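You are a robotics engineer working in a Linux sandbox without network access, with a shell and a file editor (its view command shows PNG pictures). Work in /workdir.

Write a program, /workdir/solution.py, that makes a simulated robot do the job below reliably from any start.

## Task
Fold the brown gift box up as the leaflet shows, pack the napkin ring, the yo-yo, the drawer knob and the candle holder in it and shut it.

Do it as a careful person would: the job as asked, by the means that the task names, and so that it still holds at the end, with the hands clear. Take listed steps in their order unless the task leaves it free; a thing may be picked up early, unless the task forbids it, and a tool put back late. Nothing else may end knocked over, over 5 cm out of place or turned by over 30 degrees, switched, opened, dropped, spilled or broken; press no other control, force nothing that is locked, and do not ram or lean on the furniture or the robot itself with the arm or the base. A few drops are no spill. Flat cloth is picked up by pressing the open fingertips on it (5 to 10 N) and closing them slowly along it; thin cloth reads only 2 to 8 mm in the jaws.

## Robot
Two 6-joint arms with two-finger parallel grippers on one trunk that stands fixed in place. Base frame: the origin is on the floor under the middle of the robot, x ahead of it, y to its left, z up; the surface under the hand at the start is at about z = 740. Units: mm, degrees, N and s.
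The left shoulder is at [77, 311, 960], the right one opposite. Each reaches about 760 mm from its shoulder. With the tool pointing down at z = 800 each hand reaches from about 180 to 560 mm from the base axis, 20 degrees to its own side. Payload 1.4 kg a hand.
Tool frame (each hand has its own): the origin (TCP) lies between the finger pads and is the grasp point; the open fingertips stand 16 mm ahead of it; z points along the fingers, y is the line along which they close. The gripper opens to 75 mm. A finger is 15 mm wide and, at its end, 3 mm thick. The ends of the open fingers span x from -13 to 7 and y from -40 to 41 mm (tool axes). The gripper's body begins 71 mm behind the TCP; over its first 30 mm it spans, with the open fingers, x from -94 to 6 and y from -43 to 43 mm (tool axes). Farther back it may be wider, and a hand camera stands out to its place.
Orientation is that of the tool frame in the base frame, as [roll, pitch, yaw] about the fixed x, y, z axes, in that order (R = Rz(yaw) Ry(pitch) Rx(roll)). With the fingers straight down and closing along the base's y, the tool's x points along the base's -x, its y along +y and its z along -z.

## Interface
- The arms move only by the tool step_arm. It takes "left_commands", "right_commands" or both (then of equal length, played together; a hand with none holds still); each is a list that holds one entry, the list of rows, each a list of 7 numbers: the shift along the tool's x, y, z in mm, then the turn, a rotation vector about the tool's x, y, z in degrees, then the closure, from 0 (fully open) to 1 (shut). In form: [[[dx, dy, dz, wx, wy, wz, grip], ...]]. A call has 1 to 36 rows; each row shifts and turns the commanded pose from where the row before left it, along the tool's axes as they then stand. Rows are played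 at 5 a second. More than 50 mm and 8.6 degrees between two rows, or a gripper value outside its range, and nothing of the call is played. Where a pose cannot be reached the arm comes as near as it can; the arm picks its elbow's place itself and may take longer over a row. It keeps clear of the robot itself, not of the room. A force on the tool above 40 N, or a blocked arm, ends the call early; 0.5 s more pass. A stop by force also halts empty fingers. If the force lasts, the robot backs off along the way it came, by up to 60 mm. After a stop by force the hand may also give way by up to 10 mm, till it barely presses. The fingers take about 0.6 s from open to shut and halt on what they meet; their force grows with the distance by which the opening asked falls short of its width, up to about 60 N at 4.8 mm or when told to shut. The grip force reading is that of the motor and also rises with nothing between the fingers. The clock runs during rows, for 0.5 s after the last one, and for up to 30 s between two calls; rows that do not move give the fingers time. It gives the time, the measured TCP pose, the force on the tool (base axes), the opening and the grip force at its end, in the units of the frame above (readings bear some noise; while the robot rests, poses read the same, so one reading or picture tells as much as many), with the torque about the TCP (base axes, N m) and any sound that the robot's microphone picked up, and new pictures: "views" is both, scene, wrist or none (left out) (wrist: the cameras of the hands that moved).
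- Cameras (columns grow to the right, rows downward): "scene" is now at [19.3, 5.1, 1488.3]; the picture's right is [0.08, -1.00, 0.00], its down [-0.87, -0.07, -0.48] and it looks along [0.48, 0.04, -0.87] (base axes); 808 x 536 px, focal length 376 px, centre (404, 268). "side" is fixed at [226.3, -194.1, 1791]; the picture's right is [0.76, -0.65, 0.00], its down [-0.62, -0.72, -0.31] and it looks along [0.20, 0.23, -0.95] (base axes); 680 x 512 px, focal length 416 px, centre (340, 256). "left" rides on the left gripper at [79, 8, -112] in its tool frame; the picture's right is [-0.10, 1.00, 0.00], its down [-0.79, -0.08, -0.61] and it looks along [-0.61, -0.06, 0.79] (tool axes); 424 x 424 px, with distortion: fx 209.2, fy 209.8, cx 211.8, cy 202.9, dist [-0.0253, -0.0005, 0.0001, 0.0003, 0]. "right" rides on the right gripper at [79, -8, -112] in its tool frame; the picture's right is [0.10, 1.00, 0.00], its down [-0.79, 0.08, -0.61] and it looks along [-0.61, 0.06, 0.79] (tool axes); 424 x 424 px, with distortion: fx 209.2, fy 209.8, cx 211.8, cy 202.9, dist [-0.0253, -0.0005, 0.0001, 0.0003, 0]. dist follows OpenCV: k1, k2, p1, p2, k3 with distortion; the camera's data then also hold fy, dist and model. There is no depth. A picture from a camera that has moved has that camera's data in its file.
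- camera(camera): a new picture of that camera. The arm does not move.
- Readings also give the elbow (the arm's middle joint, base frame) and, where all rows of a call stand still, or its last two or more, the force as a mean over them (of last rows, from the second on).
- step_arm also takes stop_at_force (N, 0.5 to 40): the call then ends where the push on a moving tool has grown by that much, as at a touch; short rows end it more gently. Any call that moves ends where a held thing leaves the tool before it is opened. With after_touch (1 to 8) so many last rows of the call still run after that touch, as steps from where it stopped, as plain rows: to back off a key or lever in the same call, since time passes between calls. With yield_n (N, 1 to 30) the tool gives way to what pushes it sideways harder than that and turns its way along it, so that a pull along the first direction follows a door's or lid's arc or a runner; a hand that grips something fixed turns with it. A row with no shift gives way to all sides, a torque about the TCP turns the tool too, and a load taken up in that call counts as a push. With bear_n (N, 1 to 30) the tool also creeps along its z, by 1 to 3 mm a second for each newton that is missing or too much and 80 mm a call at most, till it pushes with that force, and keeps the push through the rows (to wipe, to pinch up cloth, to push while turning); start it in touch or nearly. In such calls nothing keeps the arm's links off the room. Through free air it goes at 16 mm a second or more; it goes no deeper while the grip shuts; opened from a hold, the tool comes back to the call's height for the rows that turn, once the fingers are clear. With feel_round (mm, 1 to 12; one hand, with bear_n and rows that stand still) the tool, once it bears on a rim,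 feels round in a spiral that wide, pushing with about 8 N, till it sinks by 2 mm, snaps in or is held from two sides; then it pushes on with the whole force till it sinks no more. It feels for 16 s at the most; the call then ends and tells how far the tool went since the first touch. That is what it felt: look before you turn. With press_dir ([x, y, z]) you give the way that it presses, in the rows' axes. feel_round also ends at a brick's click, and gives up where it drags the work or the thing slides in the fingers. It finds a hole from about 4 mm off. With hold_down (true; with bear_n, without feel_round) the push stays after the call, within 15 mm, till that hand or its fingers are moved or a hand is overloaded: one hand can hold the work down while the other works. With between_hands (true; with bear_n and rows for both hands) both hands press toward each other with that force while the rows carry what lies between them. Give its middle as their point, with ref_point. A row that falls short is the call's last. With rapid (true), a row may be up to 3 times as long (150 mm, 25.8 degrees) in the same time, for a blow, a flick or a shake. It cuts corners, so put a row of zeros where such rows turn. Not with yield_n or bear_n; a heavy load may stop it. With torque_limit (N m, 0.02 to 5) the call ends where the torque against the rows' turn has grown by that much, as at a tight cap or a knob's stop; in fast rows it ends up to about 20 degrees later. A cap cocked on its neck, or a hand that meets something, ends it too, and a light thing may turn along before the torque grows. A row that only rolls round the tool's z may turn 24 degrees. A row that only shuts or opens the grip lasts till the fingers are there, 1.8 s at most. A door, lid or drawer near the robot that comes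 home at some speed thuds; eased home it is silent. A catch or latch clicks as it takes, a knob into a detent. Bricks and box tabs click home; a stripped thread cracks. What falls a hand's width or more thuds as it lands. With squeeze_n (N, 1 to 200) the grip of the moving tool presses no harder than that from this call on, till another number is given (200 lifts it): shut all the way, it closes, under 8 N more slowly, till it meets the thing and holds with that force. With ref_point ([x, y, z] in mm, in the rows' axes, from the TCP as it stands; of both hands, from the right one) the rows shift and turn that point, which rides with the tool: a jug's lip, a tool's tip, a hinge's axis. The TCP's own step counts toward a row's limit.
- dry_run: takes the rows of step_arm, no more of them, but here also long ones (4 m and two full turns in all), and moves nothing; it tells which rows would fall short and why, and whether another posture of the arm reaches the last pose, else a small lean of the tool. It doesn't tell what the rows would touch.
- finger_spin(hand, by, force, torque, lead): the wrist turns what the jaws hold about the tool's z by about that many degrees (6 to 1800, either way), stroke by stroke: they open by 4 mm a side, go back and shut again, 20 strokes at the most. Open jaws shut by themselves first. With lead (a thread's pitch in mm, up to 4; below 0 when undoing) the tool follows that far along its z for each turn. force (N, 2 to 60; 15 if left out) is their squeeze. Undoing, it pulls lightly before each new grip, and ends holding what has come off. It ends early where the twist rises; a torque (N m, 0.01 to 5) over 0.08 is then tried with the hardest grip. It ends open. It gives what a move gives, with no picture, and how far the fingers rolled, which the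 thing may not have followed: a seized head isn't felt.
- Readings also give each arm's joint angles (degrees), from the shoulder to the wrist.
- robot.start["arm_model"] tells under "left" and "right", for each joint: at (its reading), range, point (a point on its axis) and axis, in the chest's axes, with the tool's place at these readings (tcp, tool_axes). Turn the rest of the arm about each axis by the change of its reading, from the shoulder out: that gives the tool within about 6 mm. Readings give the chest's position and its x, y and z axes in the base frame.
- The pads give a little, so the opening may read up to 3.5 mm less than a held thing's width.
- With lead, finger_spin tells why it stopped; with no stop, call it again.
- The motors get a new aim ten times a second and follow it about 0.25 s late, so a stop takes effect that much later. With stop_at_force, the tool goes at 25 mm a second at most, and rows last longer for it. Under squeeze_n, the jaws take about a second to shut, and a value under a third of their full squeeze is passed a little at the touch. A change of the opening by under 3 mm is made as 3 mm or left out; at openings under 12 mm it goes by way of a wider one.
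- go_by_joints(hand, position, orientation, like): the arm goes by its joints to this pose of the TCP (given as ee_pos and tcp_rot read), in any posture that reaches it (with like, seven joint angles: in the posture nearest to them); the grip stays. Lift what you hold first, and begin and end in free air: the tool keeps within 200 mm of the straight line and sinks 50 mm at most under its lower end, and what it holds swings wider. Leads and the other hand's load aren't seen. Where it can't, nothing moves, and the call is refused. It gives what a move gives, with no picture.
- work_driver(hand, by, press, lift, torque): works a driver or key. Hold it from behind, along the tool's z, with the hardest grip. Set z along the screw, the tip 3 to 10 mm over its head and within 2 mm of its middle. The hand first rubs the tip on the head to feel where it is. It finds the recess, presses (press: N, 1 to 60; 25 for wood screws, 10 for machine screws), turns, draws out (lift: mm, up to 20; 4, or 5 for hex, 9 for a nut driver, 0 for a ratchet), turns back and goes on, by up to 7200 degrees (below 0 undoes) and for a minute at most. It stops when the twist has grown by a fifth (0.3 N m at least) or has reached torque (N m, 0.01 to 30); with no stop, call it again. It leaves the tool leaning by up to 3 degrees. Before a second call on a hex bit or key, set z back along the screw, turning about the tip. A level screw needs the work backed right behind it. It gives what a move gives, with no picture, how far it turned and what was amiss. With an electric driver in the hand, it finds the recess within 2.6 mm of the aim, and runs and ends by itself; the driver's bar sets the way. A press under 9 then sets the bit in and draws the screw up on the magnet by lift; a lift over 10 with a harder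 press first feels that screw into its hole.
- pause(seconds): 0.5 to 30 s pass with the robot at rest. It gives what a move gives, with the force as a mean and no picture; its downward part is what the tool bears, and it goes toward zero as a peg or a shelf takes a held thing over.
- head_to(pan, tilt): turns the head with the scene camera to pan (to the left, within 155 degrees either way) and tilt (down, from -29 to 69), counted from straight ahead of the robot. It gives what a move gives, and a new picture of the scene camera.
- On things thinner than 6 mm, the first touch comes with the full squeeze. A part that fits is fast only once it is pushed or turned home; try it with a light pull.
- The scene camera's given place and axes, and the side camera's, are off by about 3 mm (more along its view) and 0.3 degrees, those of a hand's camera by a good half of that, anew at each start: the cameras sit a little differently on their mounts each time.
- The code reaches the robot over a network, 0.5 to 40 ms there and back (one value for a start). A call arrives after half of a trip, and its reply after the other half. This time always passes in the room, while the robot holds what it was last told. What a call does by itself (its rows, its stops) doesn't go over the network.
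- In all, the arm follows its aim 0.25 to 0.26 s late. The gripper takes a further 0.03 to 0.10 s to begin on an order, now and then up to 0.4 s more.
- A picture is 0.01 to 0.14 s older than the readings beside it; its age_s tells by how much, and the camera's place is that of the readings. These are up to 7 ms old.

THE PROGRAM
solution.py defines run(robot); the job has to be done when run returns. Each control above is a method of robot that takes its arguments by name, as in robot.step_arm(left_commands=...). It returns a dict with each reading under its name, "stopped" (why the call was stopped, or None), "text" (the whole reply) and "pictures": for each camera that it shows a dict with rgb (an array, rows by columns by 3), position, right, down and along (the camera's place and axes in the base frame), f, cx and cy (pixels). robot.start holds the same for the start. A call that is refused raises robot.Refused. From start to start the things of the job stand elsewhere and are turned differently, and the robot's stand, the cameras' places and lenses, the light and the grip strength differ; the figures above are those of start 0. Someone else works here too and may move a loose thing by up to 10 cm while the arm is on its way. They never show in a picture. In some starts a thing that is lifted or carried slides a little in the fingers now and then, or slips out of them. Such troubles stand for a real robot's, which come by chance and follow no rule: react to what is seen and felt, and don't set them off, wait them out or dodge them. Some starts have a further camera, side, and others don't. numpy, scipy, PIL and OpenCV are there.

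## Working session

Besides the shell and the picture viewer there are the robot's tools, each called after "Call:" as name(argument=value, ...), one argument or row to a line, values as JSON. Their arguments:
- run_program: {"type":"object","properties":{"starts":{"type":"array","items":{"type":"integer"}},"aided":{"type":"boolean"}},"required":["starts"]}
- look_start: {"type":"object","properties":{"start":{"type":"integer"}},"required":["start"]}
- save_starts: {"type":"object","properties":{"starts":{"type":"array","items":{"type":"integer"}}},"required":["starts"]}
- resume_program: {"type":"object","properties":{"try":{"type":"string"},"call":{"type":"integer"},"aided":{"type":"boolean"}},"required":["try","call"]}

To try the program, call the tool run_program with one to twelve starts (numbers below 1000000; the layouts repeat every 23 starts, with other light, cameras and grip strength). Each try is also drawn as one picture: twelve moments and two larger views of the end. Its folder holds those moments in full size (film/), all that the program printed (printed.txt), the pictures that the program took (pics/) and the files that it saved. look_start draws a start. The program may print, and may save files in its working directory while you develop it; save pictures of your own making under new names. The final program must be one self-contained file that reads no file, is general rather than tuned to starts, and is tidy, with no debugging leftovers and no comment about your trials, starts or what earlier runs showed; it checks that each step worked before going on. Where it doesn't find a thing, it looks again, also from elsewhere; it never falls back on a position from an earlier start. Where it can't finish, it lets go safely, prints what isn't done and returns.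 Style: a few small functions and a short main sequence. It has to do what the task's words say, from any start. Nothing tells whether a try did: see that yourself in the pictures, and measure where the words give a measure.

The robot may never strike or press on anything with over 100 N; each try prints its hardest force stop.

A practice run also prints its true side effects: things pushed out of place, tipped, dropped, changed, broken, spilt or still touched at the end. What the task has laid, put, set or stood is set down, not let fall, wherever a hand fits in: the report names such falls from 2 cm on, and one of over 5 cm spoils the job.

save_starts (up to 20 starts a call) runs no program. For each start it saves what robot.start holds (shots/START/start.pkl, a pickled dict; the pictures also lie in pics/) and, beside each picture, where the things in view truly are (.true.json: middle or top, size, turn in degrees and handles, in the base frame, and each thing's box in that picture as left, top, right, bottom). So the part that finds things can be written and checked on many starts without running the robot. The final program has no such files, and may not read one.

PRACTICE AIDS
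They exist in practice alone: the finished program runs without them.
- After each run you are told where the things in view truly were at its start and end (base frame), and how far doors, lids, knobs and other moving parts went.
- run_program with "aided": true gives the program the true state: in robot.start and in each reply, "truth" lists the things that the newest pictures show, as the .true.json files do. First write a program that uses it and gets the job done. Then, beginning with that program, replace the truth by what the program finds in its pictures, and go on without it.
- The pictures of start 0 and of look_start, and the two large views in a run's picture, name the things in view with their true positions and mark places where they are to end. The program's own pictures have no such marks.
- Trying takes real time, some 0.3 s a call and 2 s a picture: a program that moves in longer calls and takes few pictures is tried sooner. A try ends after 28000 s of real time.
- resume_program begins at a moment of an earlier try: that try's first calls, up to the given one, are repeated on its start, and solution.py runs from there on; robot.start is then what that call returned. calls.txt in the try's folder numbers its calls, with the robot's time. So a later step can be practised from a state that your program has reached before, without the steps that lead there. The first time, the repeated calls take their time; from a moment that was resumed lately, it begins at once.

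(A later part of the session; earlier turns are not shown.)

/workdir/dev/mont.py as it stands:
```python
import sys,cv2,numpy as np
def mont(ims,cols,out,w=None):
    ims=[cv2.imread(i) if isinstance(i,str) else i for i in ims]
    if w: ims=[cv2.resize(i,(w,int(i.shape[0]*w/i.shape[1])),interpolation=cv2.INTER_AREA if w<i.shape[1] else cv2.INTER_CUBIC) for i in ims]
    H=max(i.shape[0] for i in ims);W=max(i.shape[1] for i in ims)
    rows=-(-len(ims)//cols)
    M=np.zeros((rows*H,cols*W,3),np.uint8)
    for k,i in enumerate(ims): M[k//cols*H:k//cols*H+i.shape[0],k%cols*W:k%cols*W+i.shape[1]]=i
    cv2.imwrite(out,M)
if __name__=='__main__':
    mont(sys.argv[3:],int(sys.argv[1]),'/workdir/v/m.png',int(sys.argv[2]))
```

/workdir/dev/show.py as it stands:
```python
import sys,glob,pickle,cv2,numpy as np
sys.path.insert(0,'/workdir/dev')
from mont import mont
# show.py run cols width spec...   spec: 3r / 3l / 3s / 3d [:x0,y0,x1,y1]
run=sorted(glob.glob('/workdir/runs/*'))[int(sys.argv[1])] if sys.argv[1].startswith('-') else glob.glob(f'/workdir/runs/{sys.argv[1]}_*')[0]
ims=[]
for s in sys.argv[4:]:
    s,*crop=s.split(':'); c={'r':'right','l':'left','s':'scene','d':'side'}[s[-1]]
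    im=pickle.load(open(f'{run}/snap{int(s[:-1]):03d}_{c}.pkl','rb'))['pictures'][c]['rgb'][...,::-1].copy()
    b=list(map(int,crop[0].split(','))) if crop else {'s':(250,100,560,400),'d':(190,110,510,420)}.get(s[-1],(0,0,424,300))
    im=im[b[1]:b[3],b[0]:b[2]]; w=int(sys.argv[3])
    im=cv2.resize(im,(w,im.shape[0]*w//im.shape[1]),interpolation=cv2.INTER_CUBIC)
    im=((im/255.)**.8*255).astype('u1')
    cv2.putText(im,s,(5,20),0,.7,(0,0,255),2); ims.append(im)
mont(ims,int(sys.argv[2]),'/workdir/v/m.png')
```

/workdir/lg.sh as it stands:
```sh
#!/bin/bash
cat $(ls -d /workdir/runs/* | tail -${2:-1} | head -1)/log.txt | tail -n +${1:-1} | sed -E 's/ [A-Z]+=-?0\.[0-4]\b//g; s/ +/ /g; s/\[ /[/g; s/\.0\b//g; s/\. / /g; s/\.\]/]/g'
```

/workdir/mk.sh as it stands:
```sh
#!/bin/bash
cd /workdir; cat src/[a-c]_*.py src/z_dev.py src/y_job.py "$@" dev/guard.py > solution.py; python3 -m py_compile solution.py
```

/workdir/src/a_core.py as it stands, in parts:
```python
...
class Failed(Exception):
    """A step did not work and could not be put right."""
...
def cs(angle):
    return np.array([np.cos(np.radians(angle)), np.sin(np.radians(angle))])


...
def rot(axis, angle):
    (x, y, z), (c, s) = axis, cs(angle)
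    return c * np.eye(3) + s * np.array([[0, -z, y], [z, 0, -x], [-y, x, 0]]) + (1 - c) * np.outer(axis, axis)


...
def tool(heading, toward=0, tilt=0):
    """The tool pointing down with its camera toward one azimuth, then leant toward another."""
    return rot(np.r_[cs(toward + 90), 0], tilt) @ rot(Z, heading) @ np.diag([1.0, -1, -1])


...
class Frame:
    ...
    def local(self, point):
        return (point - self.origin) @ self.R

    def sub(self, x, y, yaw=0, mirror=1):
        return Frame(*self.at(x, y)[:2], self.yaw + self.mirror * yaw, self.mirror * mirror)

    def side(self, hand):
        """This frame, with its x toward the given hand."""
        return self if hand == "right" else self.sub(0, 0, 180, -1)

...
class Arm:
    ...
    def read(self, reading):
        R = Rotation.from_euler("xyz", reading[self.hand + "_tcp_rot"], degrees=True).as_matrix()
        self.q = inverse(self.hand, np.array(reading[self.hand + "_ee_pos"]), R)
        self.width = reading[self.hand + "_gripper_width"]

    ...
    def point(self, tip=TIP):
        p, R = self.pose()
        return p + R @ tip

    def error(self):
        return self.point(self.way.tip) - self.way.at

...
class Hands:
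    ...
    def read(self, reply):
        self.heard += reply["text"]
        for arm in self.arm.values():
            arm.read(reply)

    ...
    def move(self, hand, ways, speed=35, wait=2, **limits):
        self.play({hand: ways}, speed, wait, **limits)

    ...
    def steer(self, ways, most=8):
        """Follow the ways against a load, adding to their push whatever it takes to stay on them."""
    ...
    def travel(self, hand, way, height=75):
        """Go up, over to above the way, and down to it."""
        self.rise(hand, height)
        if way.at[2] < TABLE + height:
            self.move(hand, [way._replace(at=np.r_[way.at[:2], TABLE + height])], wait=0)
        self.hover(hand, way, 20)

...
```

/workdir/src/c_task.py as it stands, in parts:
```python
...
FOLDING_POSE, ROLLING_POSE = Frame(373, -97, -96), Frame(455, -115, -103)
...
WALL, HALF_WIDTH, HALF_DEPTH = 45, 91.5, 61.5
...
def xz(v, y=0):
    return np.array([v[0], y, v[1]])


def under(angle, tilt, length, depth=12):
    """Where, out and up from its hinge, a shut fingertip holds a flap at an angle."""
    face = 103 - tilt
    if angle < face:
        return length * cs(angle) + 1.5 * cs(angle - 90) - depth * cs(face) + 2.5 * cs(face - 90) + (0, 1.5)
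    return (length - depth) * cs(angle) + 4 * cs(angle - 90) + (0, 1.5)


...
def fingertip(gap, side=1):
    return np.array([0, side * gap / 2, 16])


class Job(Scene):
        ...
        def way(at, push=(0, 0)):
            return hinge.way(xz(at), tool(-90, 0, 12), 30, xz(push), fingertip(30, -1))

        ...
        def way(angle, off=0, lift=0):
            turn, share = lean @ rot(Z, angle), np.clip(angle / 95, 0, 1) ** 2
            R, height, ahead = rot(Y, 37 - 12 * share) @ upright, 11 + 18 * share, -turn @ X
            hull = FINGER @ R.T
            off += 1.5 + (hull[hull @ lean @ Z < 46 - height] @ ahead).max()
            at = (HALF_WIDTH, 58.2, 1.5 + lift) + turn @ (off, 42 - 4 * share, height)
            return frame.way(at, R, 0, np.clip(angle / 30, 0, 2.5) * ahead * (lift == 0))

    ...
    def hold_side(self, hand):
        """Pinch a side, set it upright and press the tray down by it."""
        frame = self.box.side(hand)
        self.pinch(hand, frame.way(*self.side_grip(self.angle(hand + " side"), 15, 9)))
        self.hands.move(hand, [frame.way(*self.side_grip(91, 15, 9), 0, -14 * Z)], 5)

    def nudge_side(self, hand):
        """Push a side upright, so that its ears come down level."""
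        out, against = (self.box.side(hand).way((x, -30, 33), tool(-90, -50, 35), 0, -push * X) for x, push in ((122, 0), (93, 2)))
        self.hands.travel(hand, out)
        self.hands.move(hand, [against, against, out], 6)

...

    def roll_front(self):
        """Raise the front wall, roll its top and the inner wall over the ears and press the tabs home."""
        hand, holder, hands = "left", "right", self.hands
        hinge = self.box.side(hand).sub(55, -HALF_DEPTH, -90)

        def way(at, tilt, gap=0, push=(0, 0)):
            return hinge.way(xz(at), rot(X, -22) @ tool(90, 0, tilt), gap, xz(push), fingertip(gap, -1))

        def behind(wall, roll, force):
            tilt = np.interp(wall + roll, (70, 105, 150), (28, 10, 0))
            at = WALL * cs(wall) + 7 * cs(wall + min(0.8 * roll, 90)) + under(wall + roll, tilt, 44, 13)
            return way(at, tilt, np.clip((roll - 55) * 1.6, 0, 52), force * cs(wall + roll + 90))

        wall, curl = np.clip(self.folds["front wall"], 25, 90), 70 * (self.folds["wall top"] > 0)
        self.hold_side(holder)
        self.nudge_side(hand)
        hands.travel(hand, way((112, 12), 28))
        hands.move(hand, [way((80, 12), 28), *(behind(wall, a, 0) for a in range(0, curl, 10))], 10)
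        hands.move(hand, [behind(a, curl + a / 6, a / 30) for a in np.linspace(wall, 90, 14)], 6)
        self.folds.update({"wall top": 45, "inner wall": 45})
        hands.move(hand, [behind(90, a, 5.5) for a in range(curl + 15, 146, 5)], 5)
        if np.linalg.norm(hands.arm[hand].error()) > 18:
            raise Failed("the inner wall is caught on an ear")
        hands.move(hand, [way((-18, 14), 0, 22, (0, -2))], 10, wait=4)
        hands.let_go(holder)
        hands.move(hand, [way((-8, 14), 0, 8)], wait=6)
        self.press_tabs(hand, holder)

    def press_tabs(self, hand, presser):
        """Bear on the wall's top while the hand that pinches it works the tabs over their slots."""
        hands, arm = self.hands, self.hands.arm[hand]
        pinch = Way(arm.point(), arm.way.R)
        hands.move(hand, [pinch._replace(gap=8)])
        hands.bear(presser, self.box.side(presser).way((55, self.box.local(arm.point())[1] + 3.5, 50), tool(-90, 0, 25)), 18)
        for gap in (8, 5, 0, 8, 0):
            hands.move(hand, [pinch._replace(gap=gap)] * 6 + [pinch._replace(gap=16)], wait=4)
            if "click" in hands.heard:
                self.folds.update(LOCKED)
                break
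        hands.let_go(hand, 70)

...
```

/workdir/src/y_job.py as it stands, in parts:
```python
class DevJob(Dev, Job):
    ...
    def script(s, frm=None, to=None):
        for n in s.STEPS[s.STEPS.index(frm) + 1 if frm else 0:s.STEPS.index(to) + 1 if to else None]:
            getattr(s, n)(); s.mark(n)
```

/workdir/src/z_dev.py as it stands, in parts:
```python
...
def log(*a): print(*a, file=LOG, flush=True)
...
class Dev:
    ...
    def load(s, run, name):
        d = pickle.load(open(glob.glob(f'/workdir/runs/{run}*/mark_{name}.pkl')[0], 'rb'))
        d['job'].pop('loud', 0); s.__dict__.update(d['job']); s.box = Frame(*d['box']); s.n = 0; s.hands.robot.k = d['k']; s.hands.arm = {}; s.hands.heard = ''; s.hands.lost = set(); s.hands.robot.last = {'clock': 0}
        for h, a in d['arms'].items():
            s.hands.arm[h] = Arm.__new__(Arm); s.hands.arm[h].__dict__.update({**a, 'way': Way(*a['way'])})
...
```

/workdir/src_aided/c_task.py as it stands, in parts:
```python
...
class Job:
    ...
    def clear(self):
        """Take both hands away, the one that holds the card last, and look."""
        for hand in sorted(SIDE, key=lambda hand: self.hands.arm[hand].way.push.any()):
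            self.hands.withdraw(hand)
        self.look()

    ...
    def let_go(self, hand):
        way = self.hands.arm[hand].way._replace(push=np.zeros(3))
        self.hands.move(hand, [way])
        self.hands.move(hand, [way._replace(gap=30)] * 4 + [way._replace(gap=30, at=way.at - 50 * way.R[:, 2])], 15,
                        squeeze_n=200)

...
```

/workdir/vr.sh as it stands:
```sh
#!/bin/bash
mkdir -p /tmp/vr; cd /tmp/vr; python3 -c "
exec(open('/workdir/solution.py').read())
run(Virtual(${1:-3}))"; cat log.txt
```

View /workdir/v/m.png

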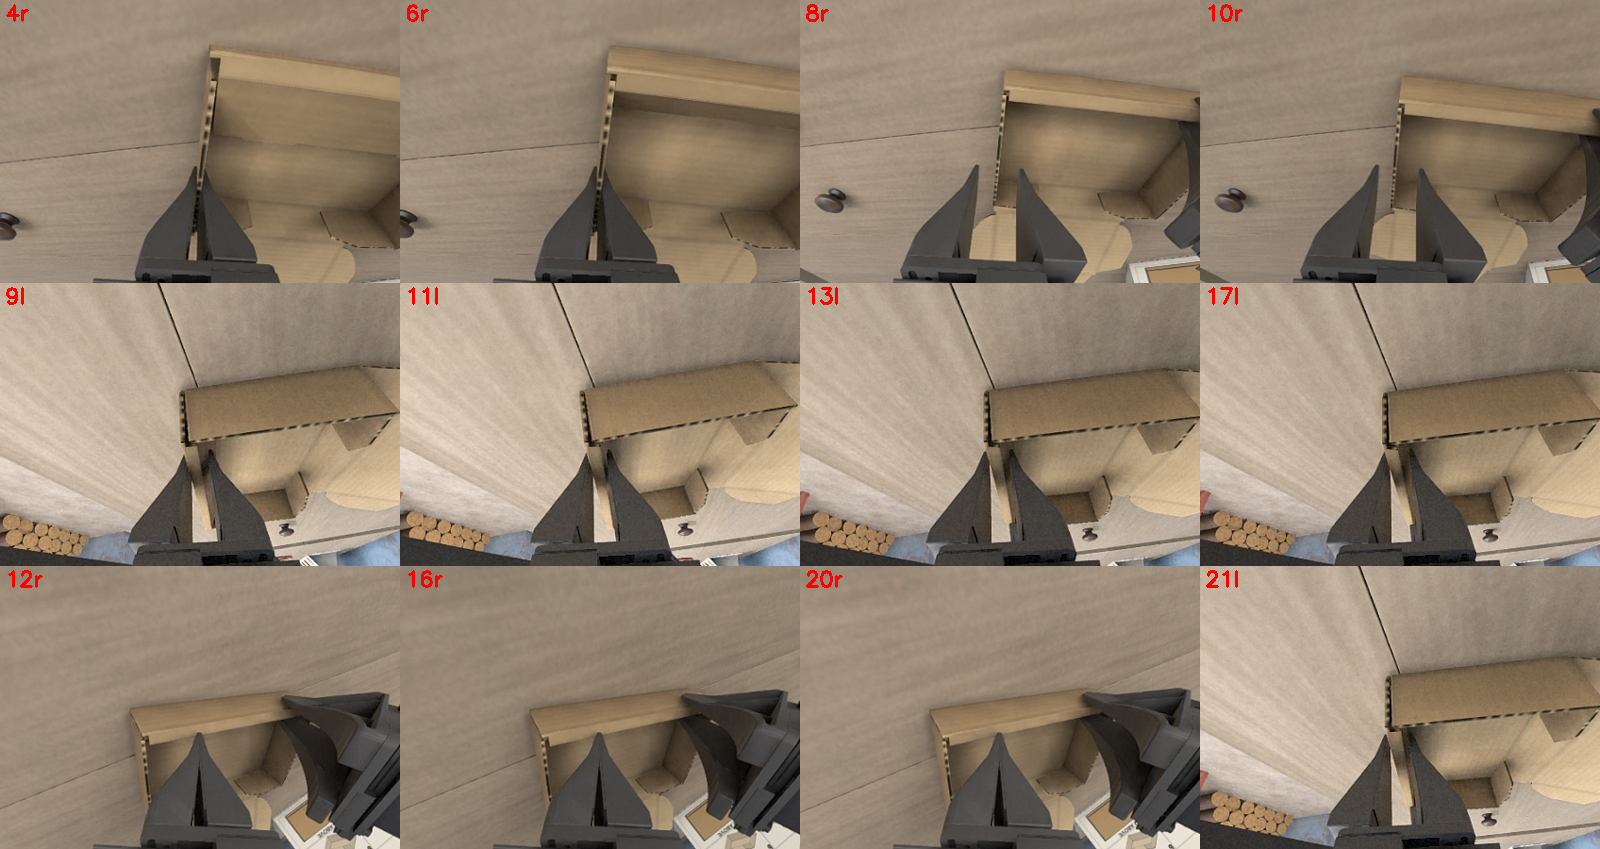

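```bash
cd /workdir
python3 - <<'E'
p='src/c_task.py'; s=open(p).read()
a=s.index("    def roll_front(self):"); b=s.index("    def press_tabs(self")
s=s[:a]+'''    def at_front(self, at, tilt, gap=0, push=(0, 0), finger=-1):
        """The left hand's inner (-1) or outer fingertip, so far out and up from the front wall's hinge."""
        hinge = self.box.side("left").sub(55, -HALF_DEPTH, -90)
        return hinge.way(xz(at), rot(X, -22) @ tool(90, 0, tilt), gap, xz(push), fingertip(gap, finger))

    def curl_front(self):
        """Raise the front wall by the inner wall, and roll that over the ears."""
        def behind(wall, roll, force):
            tilt = np.interp(wall + roll, (70, 105, 150), (28, 10, 0))
            at = WALL * cs(wall) + 7 * cs(wall + min(0.8 * roll, 90)) + under(wall + roll, tilt, 44, 13)
            return self.at_front(at, tilt, np.clip((roll - 55) * 1.6, 0, 52), force * cs(wall + roll + 90))

        self.hands.travel("left", self.at_front((112, 12), 28))
        self.hands.move("left", [self.at_front((80, 12), 28)], 10)
        self.hands.move("left", [behind(a, a / 6, a / 30) for a in range(25, 91, 5)], 6)
        self.folds.update({"wall top": 55, "inner wall": 50})
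        self.hands.move("left", [behind(90, a, 5.5) for a in range(15, 146, 5)], 5)

    def curl_again(self):
        """Take a curled front wall between the fingers: one sets it upright, the other turns the inner wall down."""
        def astride(wall, height, tilt, gap):
            return self.at_front(height * cs(wall) + 1.5 * cs(wall - 90) + (0, 1.5), tilt, gap, 3 * cs(wall + 90), 1)

        wall = np.clip(self.folds["front wall"], 30, 90)
        self.hands.travel("left", self.at_front((WALL * cs(wall)[0] + 16, 22), 40, 75, finger=1))
        self.hands.move("left", [astride(a, 34, 40, 75) for a in np.linspace(wall, 92, 8)], 6)
        self.hands.move("left", [astride(92, 36 - 22 * u, 35 - 35 * u, 60 - 34 * u) for u in np.linspace(0, 1, 9)], 5)

    def roll_front(self):
        """Roll the front wall over the ears, pinch it double as low as the fingers go and press the tabs home."""
        hands = self.hands
        self.hold_side("right")
        self.nudge_side("left")
        self.curl_again() if self.folds["wall top"] else self.curl_front()
        if np.linalg.norm(hands.arm["left"].error()) > 18:
            raise Failed("the inner wall is caught on an ear")
        hands.steer({"left": [self.at_front((-21, 9), 0, 26, (0, -2))]})
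        hands.let_go("right")
        hands.move("left", [self.at_front((-8, 9), 0, 8, (0, -2))], wait=6)
        self.press_tabs("left", "right")

'''+s[b:]
s=s.replace("self.box.local(arm.point())[1] + 3.5, 50)","self.box.local(arm.point())[1] + 3, 50)")
open(p,'w').write(s)
E
cat > dev/f2.py <<'E'
def run(robot):
    j = DevJob(robot); H = j.hands; j.load('092_start13', 'c397'); H.quiet = False
    j.film = {'roll_front': ('right', 'left'), 'press_tabs': ('left',), 'curl_again': ('right', 'left')}
    j.roll_front()
E
cat > dev/f5.py <<'E'
def run(robot):
    j = DevJob(robot); H = j.hands; j.box = ROLLING_POSE; j.folds.update({'left side': 80, 'right side': 80})
    for fw, wt in ((22, 0), (40, 55), (55, 55)):
        j.folds.update({'front wall': fw, 'wall top': wt}); H.heard = 'click'; j.roll_front(); H.clear()
    log(H.worst)
E
./mk.sh dev/f5.py; ./vr.sh 13 | tail -20;  ./mk.sh dev/f2.py
```

```text
[15. 20. 92.]
```

Call:
resume_program(
  try="092_start13",
  call=397,
  aided=true,
)

```text
start 13: the program ran to its end; ended at 877 s after 46 calls; force stops 0; side effects: gift box roll is still touched; picture: runs/094_start13/film.png
truly, at the start (base frame, mm): brown gift box middle [426.0, -241.0, 741.0], turned 86.0 degrees; napkin ring middle [550.0, -31.0, 754.0], turned 88.0 degrees; brown gift box inside top [425.0, -241.0, 743.0], turned 86.0 degrees; yo-yo middle [536.0, 98.0, 754.0], turned 177.0 degrees; drawer knob middle [673.0, -316.0, 753.0], turned 163.0 degrees; candle holder middle [380.0, -446.0, 753.0], turned -84.0 degrees; brown gift box left lid wing middle [253.0, -331.0, 741.0], turned to 0.0 degrees (shut 90.0, open 0.0); brown gift box left back ear middle [334.0, -348.0, 741.0], turned to 0.0 degrees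 (shut 90.0, open 0.0); brown gift box lid middle [264.0, -228.0, 741.0], turned to -0.0 degrees (shut 90.0, open 0.0); brown gift box back wall middle [342.0, -234.0, 741.0], turned to -0.0 degrees (shut 90.0, open 0.0); brown gift box left side middle [418.0, -355.0, 741.0], turned to 0.0 degrees (shut 90.0, open 0.0); brown gift box lid flap middle [189.0, -223.0, 741.0], turned to -0.0 degrees (shut 90.0, open 0.0); brown gift box right lid wing middle [269.0, -125.0, 741.0], turned to 0.0 degrees (shut 90.0, open 0.0); brown gift box left front ear middle [504.0, -361.0, 741.0], turned to -0.0 degrees (shut 90.0, open 0.0); brown gift box right back ear middle [352.0, -121.0, 741.0], turned to 0.0 degrees (shut 90.0, open 0.0); brown gift box front wall middle [510.0, -247.0, 741.0], turned to -0.0 degrees (shut 90.0, open 0.0)
truly, at the end (base frame, mm): brown gift box middle [449.0, -115.0, 742.0], turned -100.0 degrees; napkin ring middle [429.0, 286.0, 754.0], turned 120.0 degrees; brown gift box inside top [451.0, -115.0, 743.0], turned -100.0 degrees; yo-yo middle [346.0, 286.0, 754.0], turned -164.0 degrees; drawer knob middle [512.0, -462.0, 753.0], turned 145.0 degrees; candle holder middle [380.0, -446.0, 753.0], turned -84.0 degrees; brown gift box right front ear middle [380.0, -167.0, 764.0], turned to 89.6 degrees (shut 90.0, open 0.0); brown gift box left front ear middle [402.0, -43.0, 764.0], turned to 89.6 degrees (shut 90.0, open 0.0); brown gift box wall top middle [391.0, -105.0, 787.0], turned to 86.9 degrees (shut 90.0, open 0.0); brown gift box right side middle [433.0, -206.0, 764.0], turned to 89.0 degrees (shut 90.0, open 0.0); brown gift box left side middle [465.0, -24.0, 764.0], turned to 89.0 degrees (shut 90.0, open 0.0); brown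 gift box inner wall middle [395.0, -106.0, 765.0], turned to 92.2 degrees (shut 90.0, open 0.0); brown gift box front wall middle [388.0, -104.0, 764.0], turned to 89.4 degrees (shut 90.0, open 0.0); brown gift box right back ear middle [496.0, -191.0, 765.0], turned to 87.8 degrees (shut 90.0, open 0.0); brown gift box left back ear middle [521.0, -60.0, 765.0], turned to 82.3 degrees (shut 90.0, open 0.0); brown gift box back wall middle [531.0, -129.0, 749.0], turned to 17.0 degrees (shut 90.0, open 0.0)
truly, parts that move: brown gift box left lid wing turns from 90 (shut) to 0 (open) degrees: 0 at the start, 0 to 0 on the way, 0 at the end; brown gift box left back ear turns from 90 (shut) to 0 (open) degrees: 0 at the start, 0 to 82.4 on the way, 82.3 at the end; brown gift box lid turns from 90 (shut) to 0 (open) degrees: -0 at the start, -0.4 to -0 on the way, -0.4 at the end; brown gift box back wall turns from 90 (shut) to 0 (open) degrees: -0 at the start, -0 to 18 on the way, 17 at the end; brown gift box left side turns from 90 (shut) to 0 (open) degrees: 0 at the start, 0 to 90 on the way, 89 at the end; brown gift box lid flap turns from 90 (shut) to 0 (open) degrees: -0 at the start, -0 to -0 on the way, -0 at the end; brown gift box right lid wing turns from 90 (shut) to 0 (open) degrees: 0 at the start, 0 to 1.2 on the way, 1.1 at the end; brown gift box left front ear turns from 90 (shut) to 0 (open) degrees: -0 at the start, -0 to 90 on the way, 89.6 at the end
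```

```bash
cd /workdir && ./lg.sh | sed -E 's/ (BW|[LR]BE)=-?[0-9]+//g' | grep -v let_go | uniq -f1; python3 dev/show.py -1 4 400 1l 3l 5l 6r
```

```text
816 r pinch<hold_side [94 16 16] e [-1 1 -1] F [1 1 1] w2 
818 r hold_side<roll_front [89 19 18] e [-2 4 1] F [1 -2 15] w2 
 hover error l [-1 -5 -2]
827 l nudge_side<roll_front [-122 -36 29] e [-0 -6 -4] F [1 2 -2] w0 
838 l curl_again<roll_front [-52 -64 37] e [3 -2 2] F [-2 -6 1] w75 
 #0 FW=88 IW=48 LFE=90 LS=89 RFE=90 RS=92 WT=56
844 l curl_again<roll_front [-51 -57 30] e [4 5 15] F [-3 -7 3] w24.4 
 #2 FW=90 IW=61 LFE=90 LS=89 RFE=90 RS=92 WT=72
 steer 4 l e [1 2 4] push [-1 -2 -8]
856 l roll_front<run [-61 -63 0] e [-6 -10 -9] F [2 3 0] w9.2 
 #4 FW=90 IW=110 LFE=90 LS=89 RFE=90 RS=88 WT=70
857 l press_tabs<roll_front [-63 -70 -1] e [-2 -3 -1] F [2 5 -0] w9.2 
 #6 FW=90 IW=110 LFE=90 LS=89 RFE=90 RS=88 WT=70
 steer 5 r e [-1 1 -3] push [-0 2 -3]
 TEXT ['bear', 'press_tabs'] ['heard: click, click']
870 r bear<press_tabs [52 -64 49] e [-3 3 -1] F [1 2 19] w0 
873 l press_tabs<roll_front [-62 -71 -1] e [-1 -4 -1] F [1 4 0] w16.3 
 #7 FW=89 IW=93 LFE=90 LS=89 RFE=90 RS=89 WT=86Traceback (most recent call last):
  File "/workdir/dev/show.py", line 9, in <module>
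    im=pickle.load(open(f'{run}/snap{int(s[:-1]):03d}_{c}.pkl','rb'))['pictures'][c]['rgb'][...,::-1].copy()
                   ~~~~^^^^^^^^^^^^^^^^^^^^^^^^^^^^^^^^^^^^^^^^^^^^^
FileNotFoundError: [Errno 2] No such file or directory: '/workdir/runs/094_start13/snap006_right.pkl'
```

View /workdir/v/m.png

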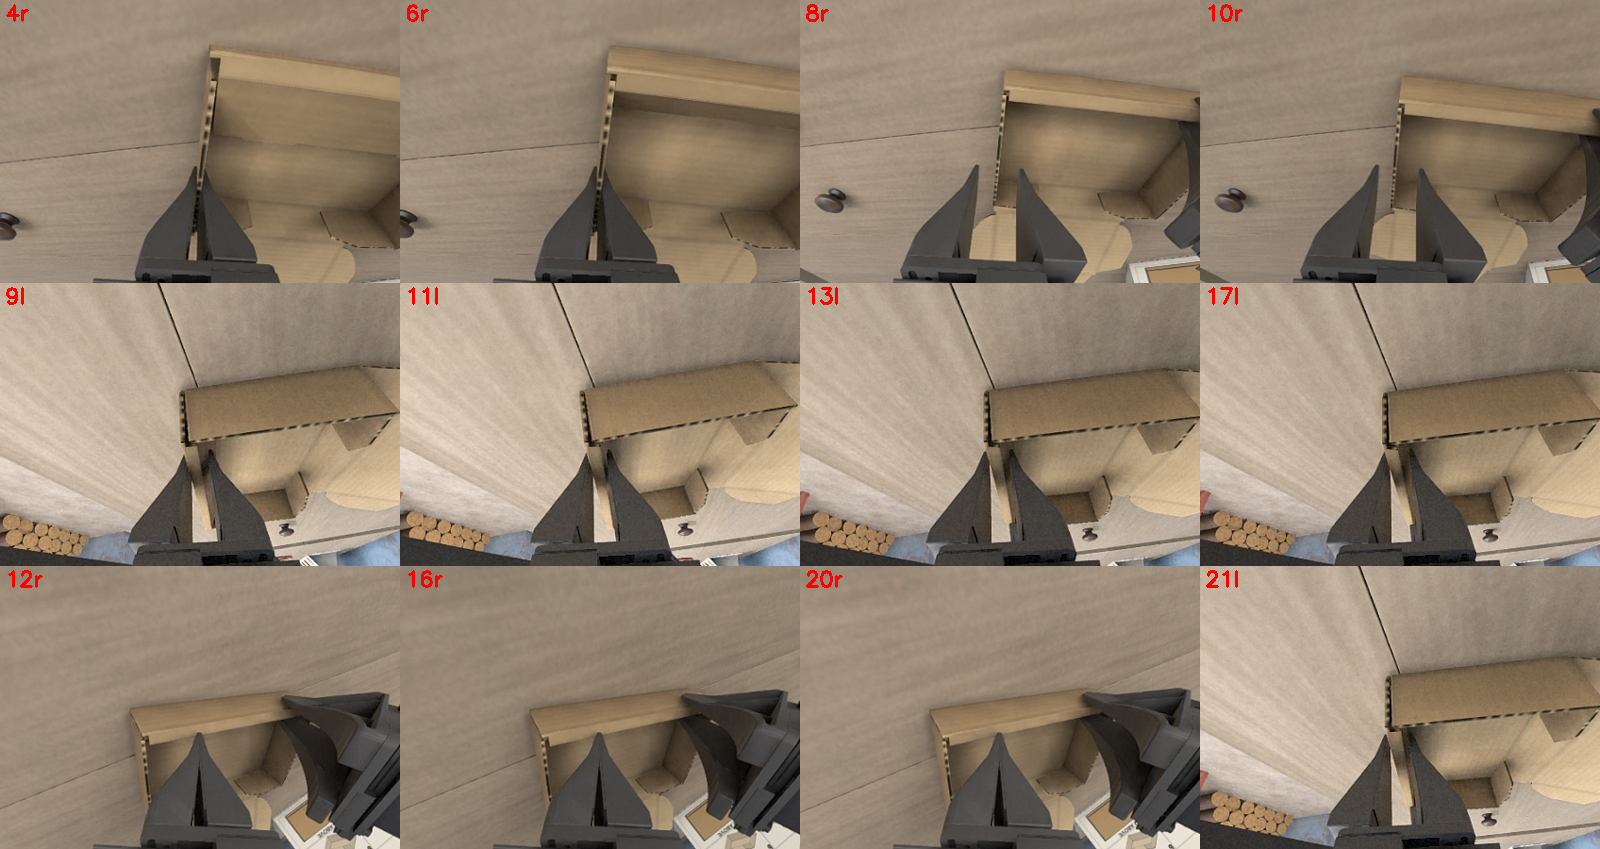

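```bash
cd /workdir && python3 - <<'E'
p='src/c_task.py'; s=open(p).read()
s=s.replace('''        def astride(wall, height, tilt, gap):
            return self.at_front(height * cs(wall) + 1.5 * cs(wall - 90) + (0, 1.5), tilt, gap, 3 * cs(wall + 90), 1)
''','''        def astride(wall, height, tilt, gap):
            push = 3 * cs(wall + 90) + (0, (gap - 75) / 10)
            return self.at_front(height * cs(wall) + 1.5 * cs(wall - 90) + (0, 1.5), tilt, gap, push, 1)
''')
s=s.replace('''        hands = self.hands
        self.hold_side("right")''','''        hands, low = self.hands, self.at_front((-21, 10), 0, 26, (0, -1))
        self.hold_side("right")''')
s=s.replace('''        if np.linalg.norm(hands.arm["left"].error()) > 18:''','''        if hands.arm["left"].error() @ self.box.R @ Y < -14:''')
s=s.replace('''        hands.steer({"left": [self.at_front((-21, 9), 0, 26, (0, -2))]})
''','''        hands.steer({"left": [low]})
        hands.move("left", [low])
''')
s=s.replace("self.at_front((-8, 9), 0, 8, (0, -2))","self.at_front((-8, 10), 0, 8, (0, -1))")
open(p,'w').write(s)
E
cat > dev/f1.py <<'E'
def run(robot):
    j = DevJob(robot); j.loud = ('roll_front', 'shut'); j.script()
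E
cat > sq.sh <<'E'
#!/bin/bash
cd /workdir; ./sm.py $1 | sed -E 's/ F \[[^]]*\]//g; s/ height [lr] -?[0-9.]+//g; s/[0-9]+ [lr] (let_go|pinch|hold_side|nudge_side|fold_flap|fold_side|sweep|bear)<[a-z_]+ \[[^]]*\] e \[[^]]*\] w[0-9.]+ ?//g; s/[0-9]+ ([lr]) [a-z_]+<[a-z_]+ /\1/g; s/ w0.0//g; s/ steer [0-9]+ / st /g; s/ e \[/e[/g; s/ push \[/p[/g'
E
chmod +x sq.sh; ./mk.sh dev/f1.py
```

```text
(no output)
```

Call:
run_program(
  starts=[8,10,11,12],
  aided=true,
)

```text
start 8: the program ran to its end; ended at 1087 s after 566 calls; force stops 0; side effects: none; picture: runs/095_start8/film.png
truly, at the start (base frame, mm): brown gift box middle [331.0, 11.0, 741.0], turned -94.0 degrees; napkin ring middle [407.0, 230.0, 754.0], turned -12.0 degrees; brown gift box inside top [333.0, 11.0, 743.0], turned -94.0 degrees; yo-yo middle [282.0, 300.0, 754.0], turned 101.0 degrees; drawer knob middle [238.0, -162.0, 753.0], turned 57.0 degrees; candle holder middle [342.0, -235.0, 753.0], turned 2.0 degrees; brown gift box right side middle [324.0, -103.0, 741.0], turned to 0.0 degrees (shut 90.0, open 0.0); brown gift box left side middle [338.0, 125.0, 741.0], turned to 0.0 degrees (shut 90.0, open 0.0); brown gift box right front ear middle [237.0, -97.0, 741.0], turned to -0.0 degrees (shut 90.0, open 0.0); brown gift box right back ear middle [407.0, -108.0, 741.0], turned to 0.0 degrees (shut 90.0, open 0.0); brown gift box left back ear middle [422.0, 120.0, 741.0], turned to 0.0 degrees (shut 90.0, open 0.0); brown gift box left front ear middle [252.0, 131.0, 741.0], turned to -0.0 degrees (shut 90.0, open 0.0); brown gift box front wall middle [247.0, 17.0, 741.0], turned to -0.0 degrees (shut 90.0, open 0.0); brown gift box back wall middle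 [415.0, 6.0, 741.0], turned to -0.0 degrees (shut 90.0, open 0.0); brown gift box wall top middle [221.0, 18.0, 741.0], turned to -0.0 degrees (shut 90.0, open 0.0); brown gift box inner wall middle [196.0, 20.0, 741.0], turned to 0.0 degrees (shut 90.0, open 0.0)
truly, at the end (base frame, mm): brown gift box middle [338.0, -5.0, 741.0], turned -179.0 degrees; napkin ring middle [329.0, 12.0, 757.0], turned -63.0 degrees; brown gift box inside top [338.0, -6.0, 743.0], turned -179.0 degrees; yo-yo middle [289.0, -31.0, 757.0], turned 148.0 degrees; drawer knob middle [382.0, 14.0, 756.0], turned -73.0 degrees; candle holder middle [359.0, -31.0, 756.0], turned -49.0 degrees; box leaflet middle [653.0, 390.0, 873.0], turned -82.0 degrees; brown gift box wall top middle [338.0, 54.0, 787.0], turned to 88.8 degrees (shut 90.0, open 0.0); brown gift box back wall middle [339.0, -67.0, 764.0], turned to 86.9 degrees (shut 90.0, open 0.0); brown gift box right back ear middle [273.0, -64.0, 764.0], turned to 89.3 degrees (shut 90.0, open 0.0); brown gift box front wall middle [337.0, 57.0, 764.0], turned to 89.3 degrees (shut 90.0, open 0.0); brown gift box right front ear middle [274.0, 53.0, 764.0], turned to 89.6 degrees (shut 90.0, open 0.0); brown gift box lid flap middle [338.0, 45.0, 776.0], turned to 89.5 degrees (shut 90.0, open 0.0); brown gift box inner wall middle [338.0, 50.0, 765.0], turned to 90.3 degrees (shut 90.0, open 0.0); brown gift box left front ear middle [401.0, 55.0, 764.0], turned to 89.6 degrees (shut 90.0, open 0.0); brown gift box left back ear middle [406.0, -62.0, 764.0], turned to 89.3 degrees (shut 90.0, open 0.0)
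truly, parts that move: brown gift box right side turns from 90 (shut) to 0 (open) degrees: 0 at the start, -0.1 to 139.8 on the way, 89.1 at the end; brown gift box left side turns from 90 (shut) to 0 (open) degrees: 0 at the start, -0.1 to 142.1 on the way, 89.4 at the end; brown gift box right front ear turns from 90 (shut) to 0 (open) degrees: -0 at the start, -11 to 161.8 on the way, 89.6 at the end; brown gift box right back ear turns from 90 (shut) to 0 (open) degrees: 0 at the start, -11 to 168 on the way, 89.3 at the end; brown gift box left back ear turns from 90 (shut) to 0 (open) degrees: 0 at the start, -16.4 to 166.7 on the way, 89.3 at the end; brown gift box left front ear turns from 90 (shut) to 0 (open) degrees: -0 at the start, -16.5 to 163.7 on the way, 89.6 at the end; brown gift box front wall turns from 90 (shut) to 0 (open) degrees: -0 at the start, -0 to 90.5 on the way, 89.3 at the end; brown gift box back wall turns from 90 (shut) to 0 (open) degrees: -0 at the start, -0.3 to 90.6 on the way, 86.9 at the end

start 10: the program ran to its end; ended at 1075 s after 541 calls; force stops 0; side effects: none; picture: runs/095_start10/film.png
truly, at the start (base frame, mm): brown gift box middle [418.0, 91.0, 741.0], turned -111.0 degrees; napkin ring middle [473.0, 356.0, 754.0], turned -132.0 degrees; brown gift box inside top [420.0, 90.0, 743.0], turned -111.0 degrees; yo-yo middle [306.0, 279.0, 754.0], turned -171.0 degrees; drawer knob middle [349.0, -119.0, 753.0], turned -106.0 degrees; candle holder middle [442.0, -123.0, 753.0], turned -132.0 degrees; brown gift box left front ear middle [379.0, 229.0, 741.0], turned to -0.0 degrees (shut 90.0, open 0.0); brown gift box inner wall middle [292.0, 141.0, 741.0], turned to 0.0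 degrees (shut 90.0, open 0.0); brown gift box wall top middle [315.0, 131.0, 741.0], turned to -0.0 degrees (shut 90.0, open 0.0); brown gift box front wall middle [339.0, 122.0, 741.0], turned to -0.0 degrees (shut 90.0, open 0.0); brown gift box left side middle [460.0, 197.0, 741.0], turned to 0.0 degrees (shut 90.0, open 0.0); brown gift box right front ear middle [296.0, 17.0, 741.0], turned to -0.0 degrees (shut 90.0, open 0.0); brown gift box left back ear middle [537.0, 166.0, 741.0], turned to 0.0 degrees (shut 90.0, open 0.0); brown gift box back wall middle [496.0, 60.0, 741.0], turned to -0.0 degrees (shut 90.0, open 0.0); brown gift box right side middle [376.0, -15.0, 741.0], turned to 0.0 degrees (shut 90.0, open 0.0); brown gift box left lid wing middle [610.0, 127.0, 741.0], turned to 0.0 degrees (shut 90.0, open 0.0)
truly, at the end (base frame, mm): brown gift box middle [333.0, -3.0, 741.0], turned -179.0 degrees; brown gift box inside top [333.0, -5.0, 743.0], turned -179.0 degrees; yo-yo middle [286.0, -32.0, 757.0], turned -125.0 degrees; drawer knob middle [375.0, 18.0, 756.0], turned -166.0 degrees; candle holder middle [355.0, -31.0, 756.0], turned 174.0 degrees; box leaflet middle [666.0, 426.0, 873.0], turned -79.0 degrees; brown gift box back wall middle [334.0, -66.0, 764.0], turned to 87.0 degrees (shut 90.0, open 0.0); brown gift box right back ear middle [268.0, -63.0, 764.0], turned to 89.3 degrees (shut 90.0, open 0.0); brown gift box wall top middle [333.0, 55.0, 787.0], turned to 89.2 degrees (shut 90.0, open 0.0); brown gift box left back ear middle [400.0, -61.0, 764.0], turned to 89.3 degrees (shut 90.0, open 0.0); brown gift box front wall middle [333.0, 58.0, 764.0], turned to 89.3 degrees (shut 90.0, open 0.0); brown gift box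 right front ear middle [269.0, 54.0, 764.0], turned to 89.6 degrees (shut 90.0, open 0.0); brown gift box inner wall middle [333.0, 51.0, 764.0], turned to 89.9 degrees (shut 90.0, open 0.0); brown gift box lid flap middle [333.0, 47.0, 774.0], turned to 88.7 degrees (shut 90.0, open 0.0); brown gift box left front ear middle [396.0, 56.0, 764.0], turned to 89.6 degrees (shut 90.0, open 0.0); brown gift box lid middle [333.0, -11.0, 789.0], turned to 90.2 degrees (shut 90.0, open 0.0)
truly, parts that move: brown gift box left front ear turns from 90 (shut) to 0 (open) degrees: -0 at the start, -14.8 to 161.8 on the way, 89.6 at the end; brown gift box inner wall turns from 90 (shut) to 0 (open) degrees: 0 at the start, -0.2 to 108.6 on the way, 89.9 at the end; brown gift box wall top turns from 90 (shut) to 0 (open) degrees: -0 at the start, -0.5 to 97 on the way, 89.2 at the end; brown gift box front wall turns from 90 (shut) to 0 (open) degrees: -0 at the start, -0 to 90.6 on the way, 89.3 at the end; brown gift box left side turns from 90 (shut) to 0 (open) degrees: 0 at the start, -0.1 to 141.5 on the way, 89.4 at the end; brown gift box right front ear turns from 90 (shut) to 0 (open) degrees: -0 at the start, -13.6 to 160.7 on the way, 89.6 at the end; brown gift box left back ear turns from 90 (shut) to 0 (open) degrees: 0 at the start, -14.8 to 169.1 on the way, 89.3 at the end; brown gift box back wall turns from 90 (shut) to 0 (open) degrees: -0 at the start, -0.2 to 90.6 on the way, 87 at the end

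start 11: the program ran to its end; ended at 1135 s after 587 calls; force stops 0; side effects: none; picture: runs/095_start11/film.png
truly, at the start (base frame, mm): brown gift box middle [311.0, -63.0, 741.0], turned -62.0 degrees; napkin ring middle [501.0, 224.0, 754.0], turned 48.0 degrees; brown gift box inside top [312.0, -62.0, 743.0], turned -62.0 degrees; yo-yo middle [214.0, 181.0, 754.0], turned 46.0 degrees; drawer knob middle [299.0, -266.0, 753.0], turned 71.0 degrees; candle holder middle [237.0, -376.0, 753.0], turned 147.0 degrees; brown gift box left back ear middle [330.0, 77.0, 741.0], turned to 0.0 degrees (shut 90.0, open 0.0); brown gift box right side middle [365.0, -164.0, 741.0], turned to 0.0 degrees (shut 90.0, open 0.0); brown gift box right front ear middle [288.0, -204.0, 741.0], turned to -0.0 degrees (shut 90.0, open 0.0); brown gift box left side middle [257.0, 38.0, 741.0], turned to 0.0 degrees (shut 90.0, open 0.0); brown gift box left lid wing middle [408.0, 107.0, 741.0], turned to 0.0 degrees (shut 90.0, open 0.0); brown gift box right back ear middle [438.0, -124.0, 741.0], turned to 0.0 degrees (shut 90.0, open 0.0); brown gift box back wall middle [385.0, -23.0, 741.0], turned to -0.0 degrees (shut 90.0, open 0.0); brown gift box front wall middle [236.0, -103.0, 741.0], turned to -0.0 degrees (shut 90.0, open 0.0); brown gift box lid middle [455.0, 14.0, 741.0], turned to -0.0 degrees (shut 90.0, open 0.0); brown gift box wall top middle [214.0, -115.0, 741.0], turned to -0.0 degrees (shut 90.0, open 0.0)
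truly, at the end (base frame, mm): brown gift box middle [345.0, -3.0, 741.0], turned -180.0 degrees; napkin ring middle [333.0, 12.0, 757.0], turned -5.0 degrees; brown gift box inside top [345.0, -4.0, 743.0], turned -180.0 degrees; yo-yo middle [299.0, -29.0, 757.0], turned 130.0 degrees; drawer knob middle [387.0, 25.0, 756.0], turned 12.0 degrees; box leaflet middle [675.0, 330.0, 873.0], turned -82.0 degrees; brown gift box wall top middle [345.0, 56.0, 787.0], turned to 89.4 degrees (shut 90.0, open 0.0); brown gift box back wall middle [346.0, -65.0, 764.0], turned to 87.2 degrees (shut 90.0, open 0.0); brown gift box front wall middle [345.0, 59.0, 764.0], turned to 89.3 degrees (shut 90.0, open 0.0); brown gift box right back ear middle [279.0, -62.0, 764.0], turned to 89.3 degrees (shut 90.0, open 0.0); brown gift box right front ear middle [282.0, 55.0, 764.0], turned to 89.6 degrees (shut 90.0, open 0.0); brown gift box inner wall middle [345.0, 52.0, 764.0], turned to 89.7 degrees (shut 90.0, open 0.0); brown gift box lid flap middle [345.0, 47.0, 769.0], turned to 87.0 degrees (shut 90.0, open 0.0); brown gift box left back ear middle [412.0, -61.0, 764.0], turned to 89.3 degrees (shut 90.0, open 0.0); brown gift box left front ear middle [408.0, 56.0, 764.0], turned to 89.6 degrees (shut 90.0, open 0.0); brown gift box lid middle [345.0, -10.0, 787.0], turned to 92.4 degrees (shut 90.0, open 0.0)
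truly, parts that move: brown gift box left back ear turns from 90 (shut) to 0 (open) degrees: 0 at the start, -13.3 to 165.9 on the way, 89.3 at the end; brown gift box right side turns from 90 (shut) to 0 (open) degrees: 0 at the start, -0.1 to 138.9 on the way, 89.2 at the end; brown gift box right front ear turns from 90 (shut) to 0 (open) degrees: -0 at the start, -9.3 to 160.3 on the way, 89.6 at the end; brown gift box left side turns from 90 (shut) to 0 (open) degrees: 0 at the start, -0.1 to 140.8 on the way, 89.2 at the end; brown gift box left lid wing turns from 90 (shut) to 0 (open) degrees: 0 at the start, 0 to 172 on the way, 97.7 at the end; brown gift box right back ear turns from 90 (shut) to 0 (open) degrees: 0 at the start, -9.3 to 167.9 on the way, 89.3 at the end; brown gift box back wall turns from 90 (shut) to 0 (open) degrees: -0 at the start, -0.2 to 90.6 on the way, 87.2 at the end; brown gift box front wall turns from 90 (shut) to 0 (open) degrees: -0 at the start, -0 to 90.6 on the way, 89.3 at the end

start 12: the program ran to its end; ended at 58 s after 42 calls; force stops 0; side effects: none; picture: runs/095_start12/film.png
truly, at the start (base frame, mm): brown gift box middle [280.0, 52.0, 741.0], turned -119.0 degrees; napkin ring middle [295.0, 262.0, 754.0], turned -172.0 degrees; brown gift box inside top [281.0, 51.0, 743.0], turned -119.0 degrees; yo-yo middle [206.0, 269.0, 754.0], turned 16.0 degrees; drawer knob middle [192.0, -165.0, 753.0], turned -90.0 degrees; candle holder middle [376.0, -268.0, 753.0], turned 165.0 degrees; brown gift box right back ear middle [298.0, -89.0, 741.0], turned to 0.0 degrees (shut 90.0, open 0.0); brown gift box left side middle [335.0, 151.0, 741.0], turned to 0.0 degrees (shut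 90.0, open 0.0); brown gift box right lid wing middle [375.0, -120.0, 741.0], turned to 0.0 degrees (shut 90.0, open 0.0); brown gift box left back ear middle [408.0, 111.0, 741.0], turned to 0.0 degrees (shut 90.0, open 0.0); brown gift box left front ear middle [259.0, 193.0, 741.0], turned to -0.0 degrees (shut 90.0, open 0.0); brown gift box right side middle [225.0, -48.0, 741.0], turned to 0.0 degrees (shut 90.0, open 0.0); brown gift box back wall middle [354.0, 11.0, 741.0], turned to -0.0 degrees (shut 90.0, open 0.0); brown gift box lid middle [423.0, -28.0, 741.0], turned to -0.0 degrees (shut 90.0, open 0.0); brown gift box left lid wing middle [475.0, 61.0, 741.0], turned to 0.0 degrees (shut 90.0, open 0.0); brown gift box front wall middle [206.0, 92.0, 741.0], turned to -0.0 degrees (shut 90.0, open 0.0)
truly, at the end (base frame, mm): brown gift box middle [280.0, 52.0, 741.0], turned -119.0 degrees; napkin ring middle [295.0, 262.0, 754.0], turned -172.0 degrees; brown gift box inside top [281.0, 51.0, 743.0], turned -119.0 degrees; yo-yo middle [206.0, 269.0, 754.0], turned 16.0 degrees; drawer knob middle [192.0, -165.0, 753.0], turned -90.0 degrees; candle holder middle [376.0, -268.0, 753.0], turned 165.0 degrees; brown gift box right side middle [225.0, -48.0, 741.0], turned to 0.0 degrees (shut 90.0, open 0.0); brown gift box right back ear middle [298.0, -89.0, 741.0], turned to 0.0 degrees (shut 90.0, open 0.0); brown gift box right front ear middle [149.0, -6.0, 741.0], turned to -0.0 degrees (shut 90.0, open 0.0); brown gift box right lid wing middle [375.0, -120.0, 741.0], turned to 0.0 degrees (shut 90.0, open 0.0); brown gift box back wall middle [354.0, 11.0, 741.0], turned to -0.0 degrees (shut 90.0, open 0.0); brown gift box front wall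 middle [206.0, 92.0, 741.0], turned to -0.0 degrees (shut 90.0, open 0.0); brown gift box wall top middle [184.0, 105.0, 741.0], turned to -0.0 degrees (shut 90.0, open 0.0); brown gift box lid middle [423.0, -28.0, 741.0], turned to -0.0 degrees (shut 90.0, open 0.0); brown gift box inner wall middle [161.0, 117.0, 741.0], turned to -0.0 degrees (shut 90.0, open 0.0); brown gift box left front ear middle [259.0, 193.0, 741.0], turned to -0.0 degrees (shut 90.0, open 0.0)
truly, parts that move: brown gift box right back ear turns from 90 (shut) to 0 (open) degrees: 0 at the start, 0 to 0 on the way, 0 at the end; brown gift box left side turns from 90 (shut) to 0 (open) degrees: 0 at the start, 0 to 0 on the way, 0 at the end; brown gift box right lid wing turns from 90 (shut) to 0 (open) degrees: 0 at the start, 0 to 0 on the way, 0 at the end; brown gift box left back ear turns from 90 (shut) to 0 (open) degrees: 0 at the start, 0 to 0 on the way, 0 at the end; brown gift box left front ear turns from 90 (shut) to 0 (open) degrees: -0 at the start, -0 to -0 on the way, -0 at the end; brown gift box right side turns from 90 (shut) to 0 (open) degrees: 0 at the start, 0 to 0 on the way, 0 at the end; brown gift box back wall turns from 90 (shut) to 0 (open) degrees: -0 at the start, -0 to -0 on the way, -0 at the end; brown gift box lid turns from 90 (shut) to 0 (open) degrees: -0 at the start, -0 to -0 on the way, -0 at the end
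Trouble: an arm was stopped
```

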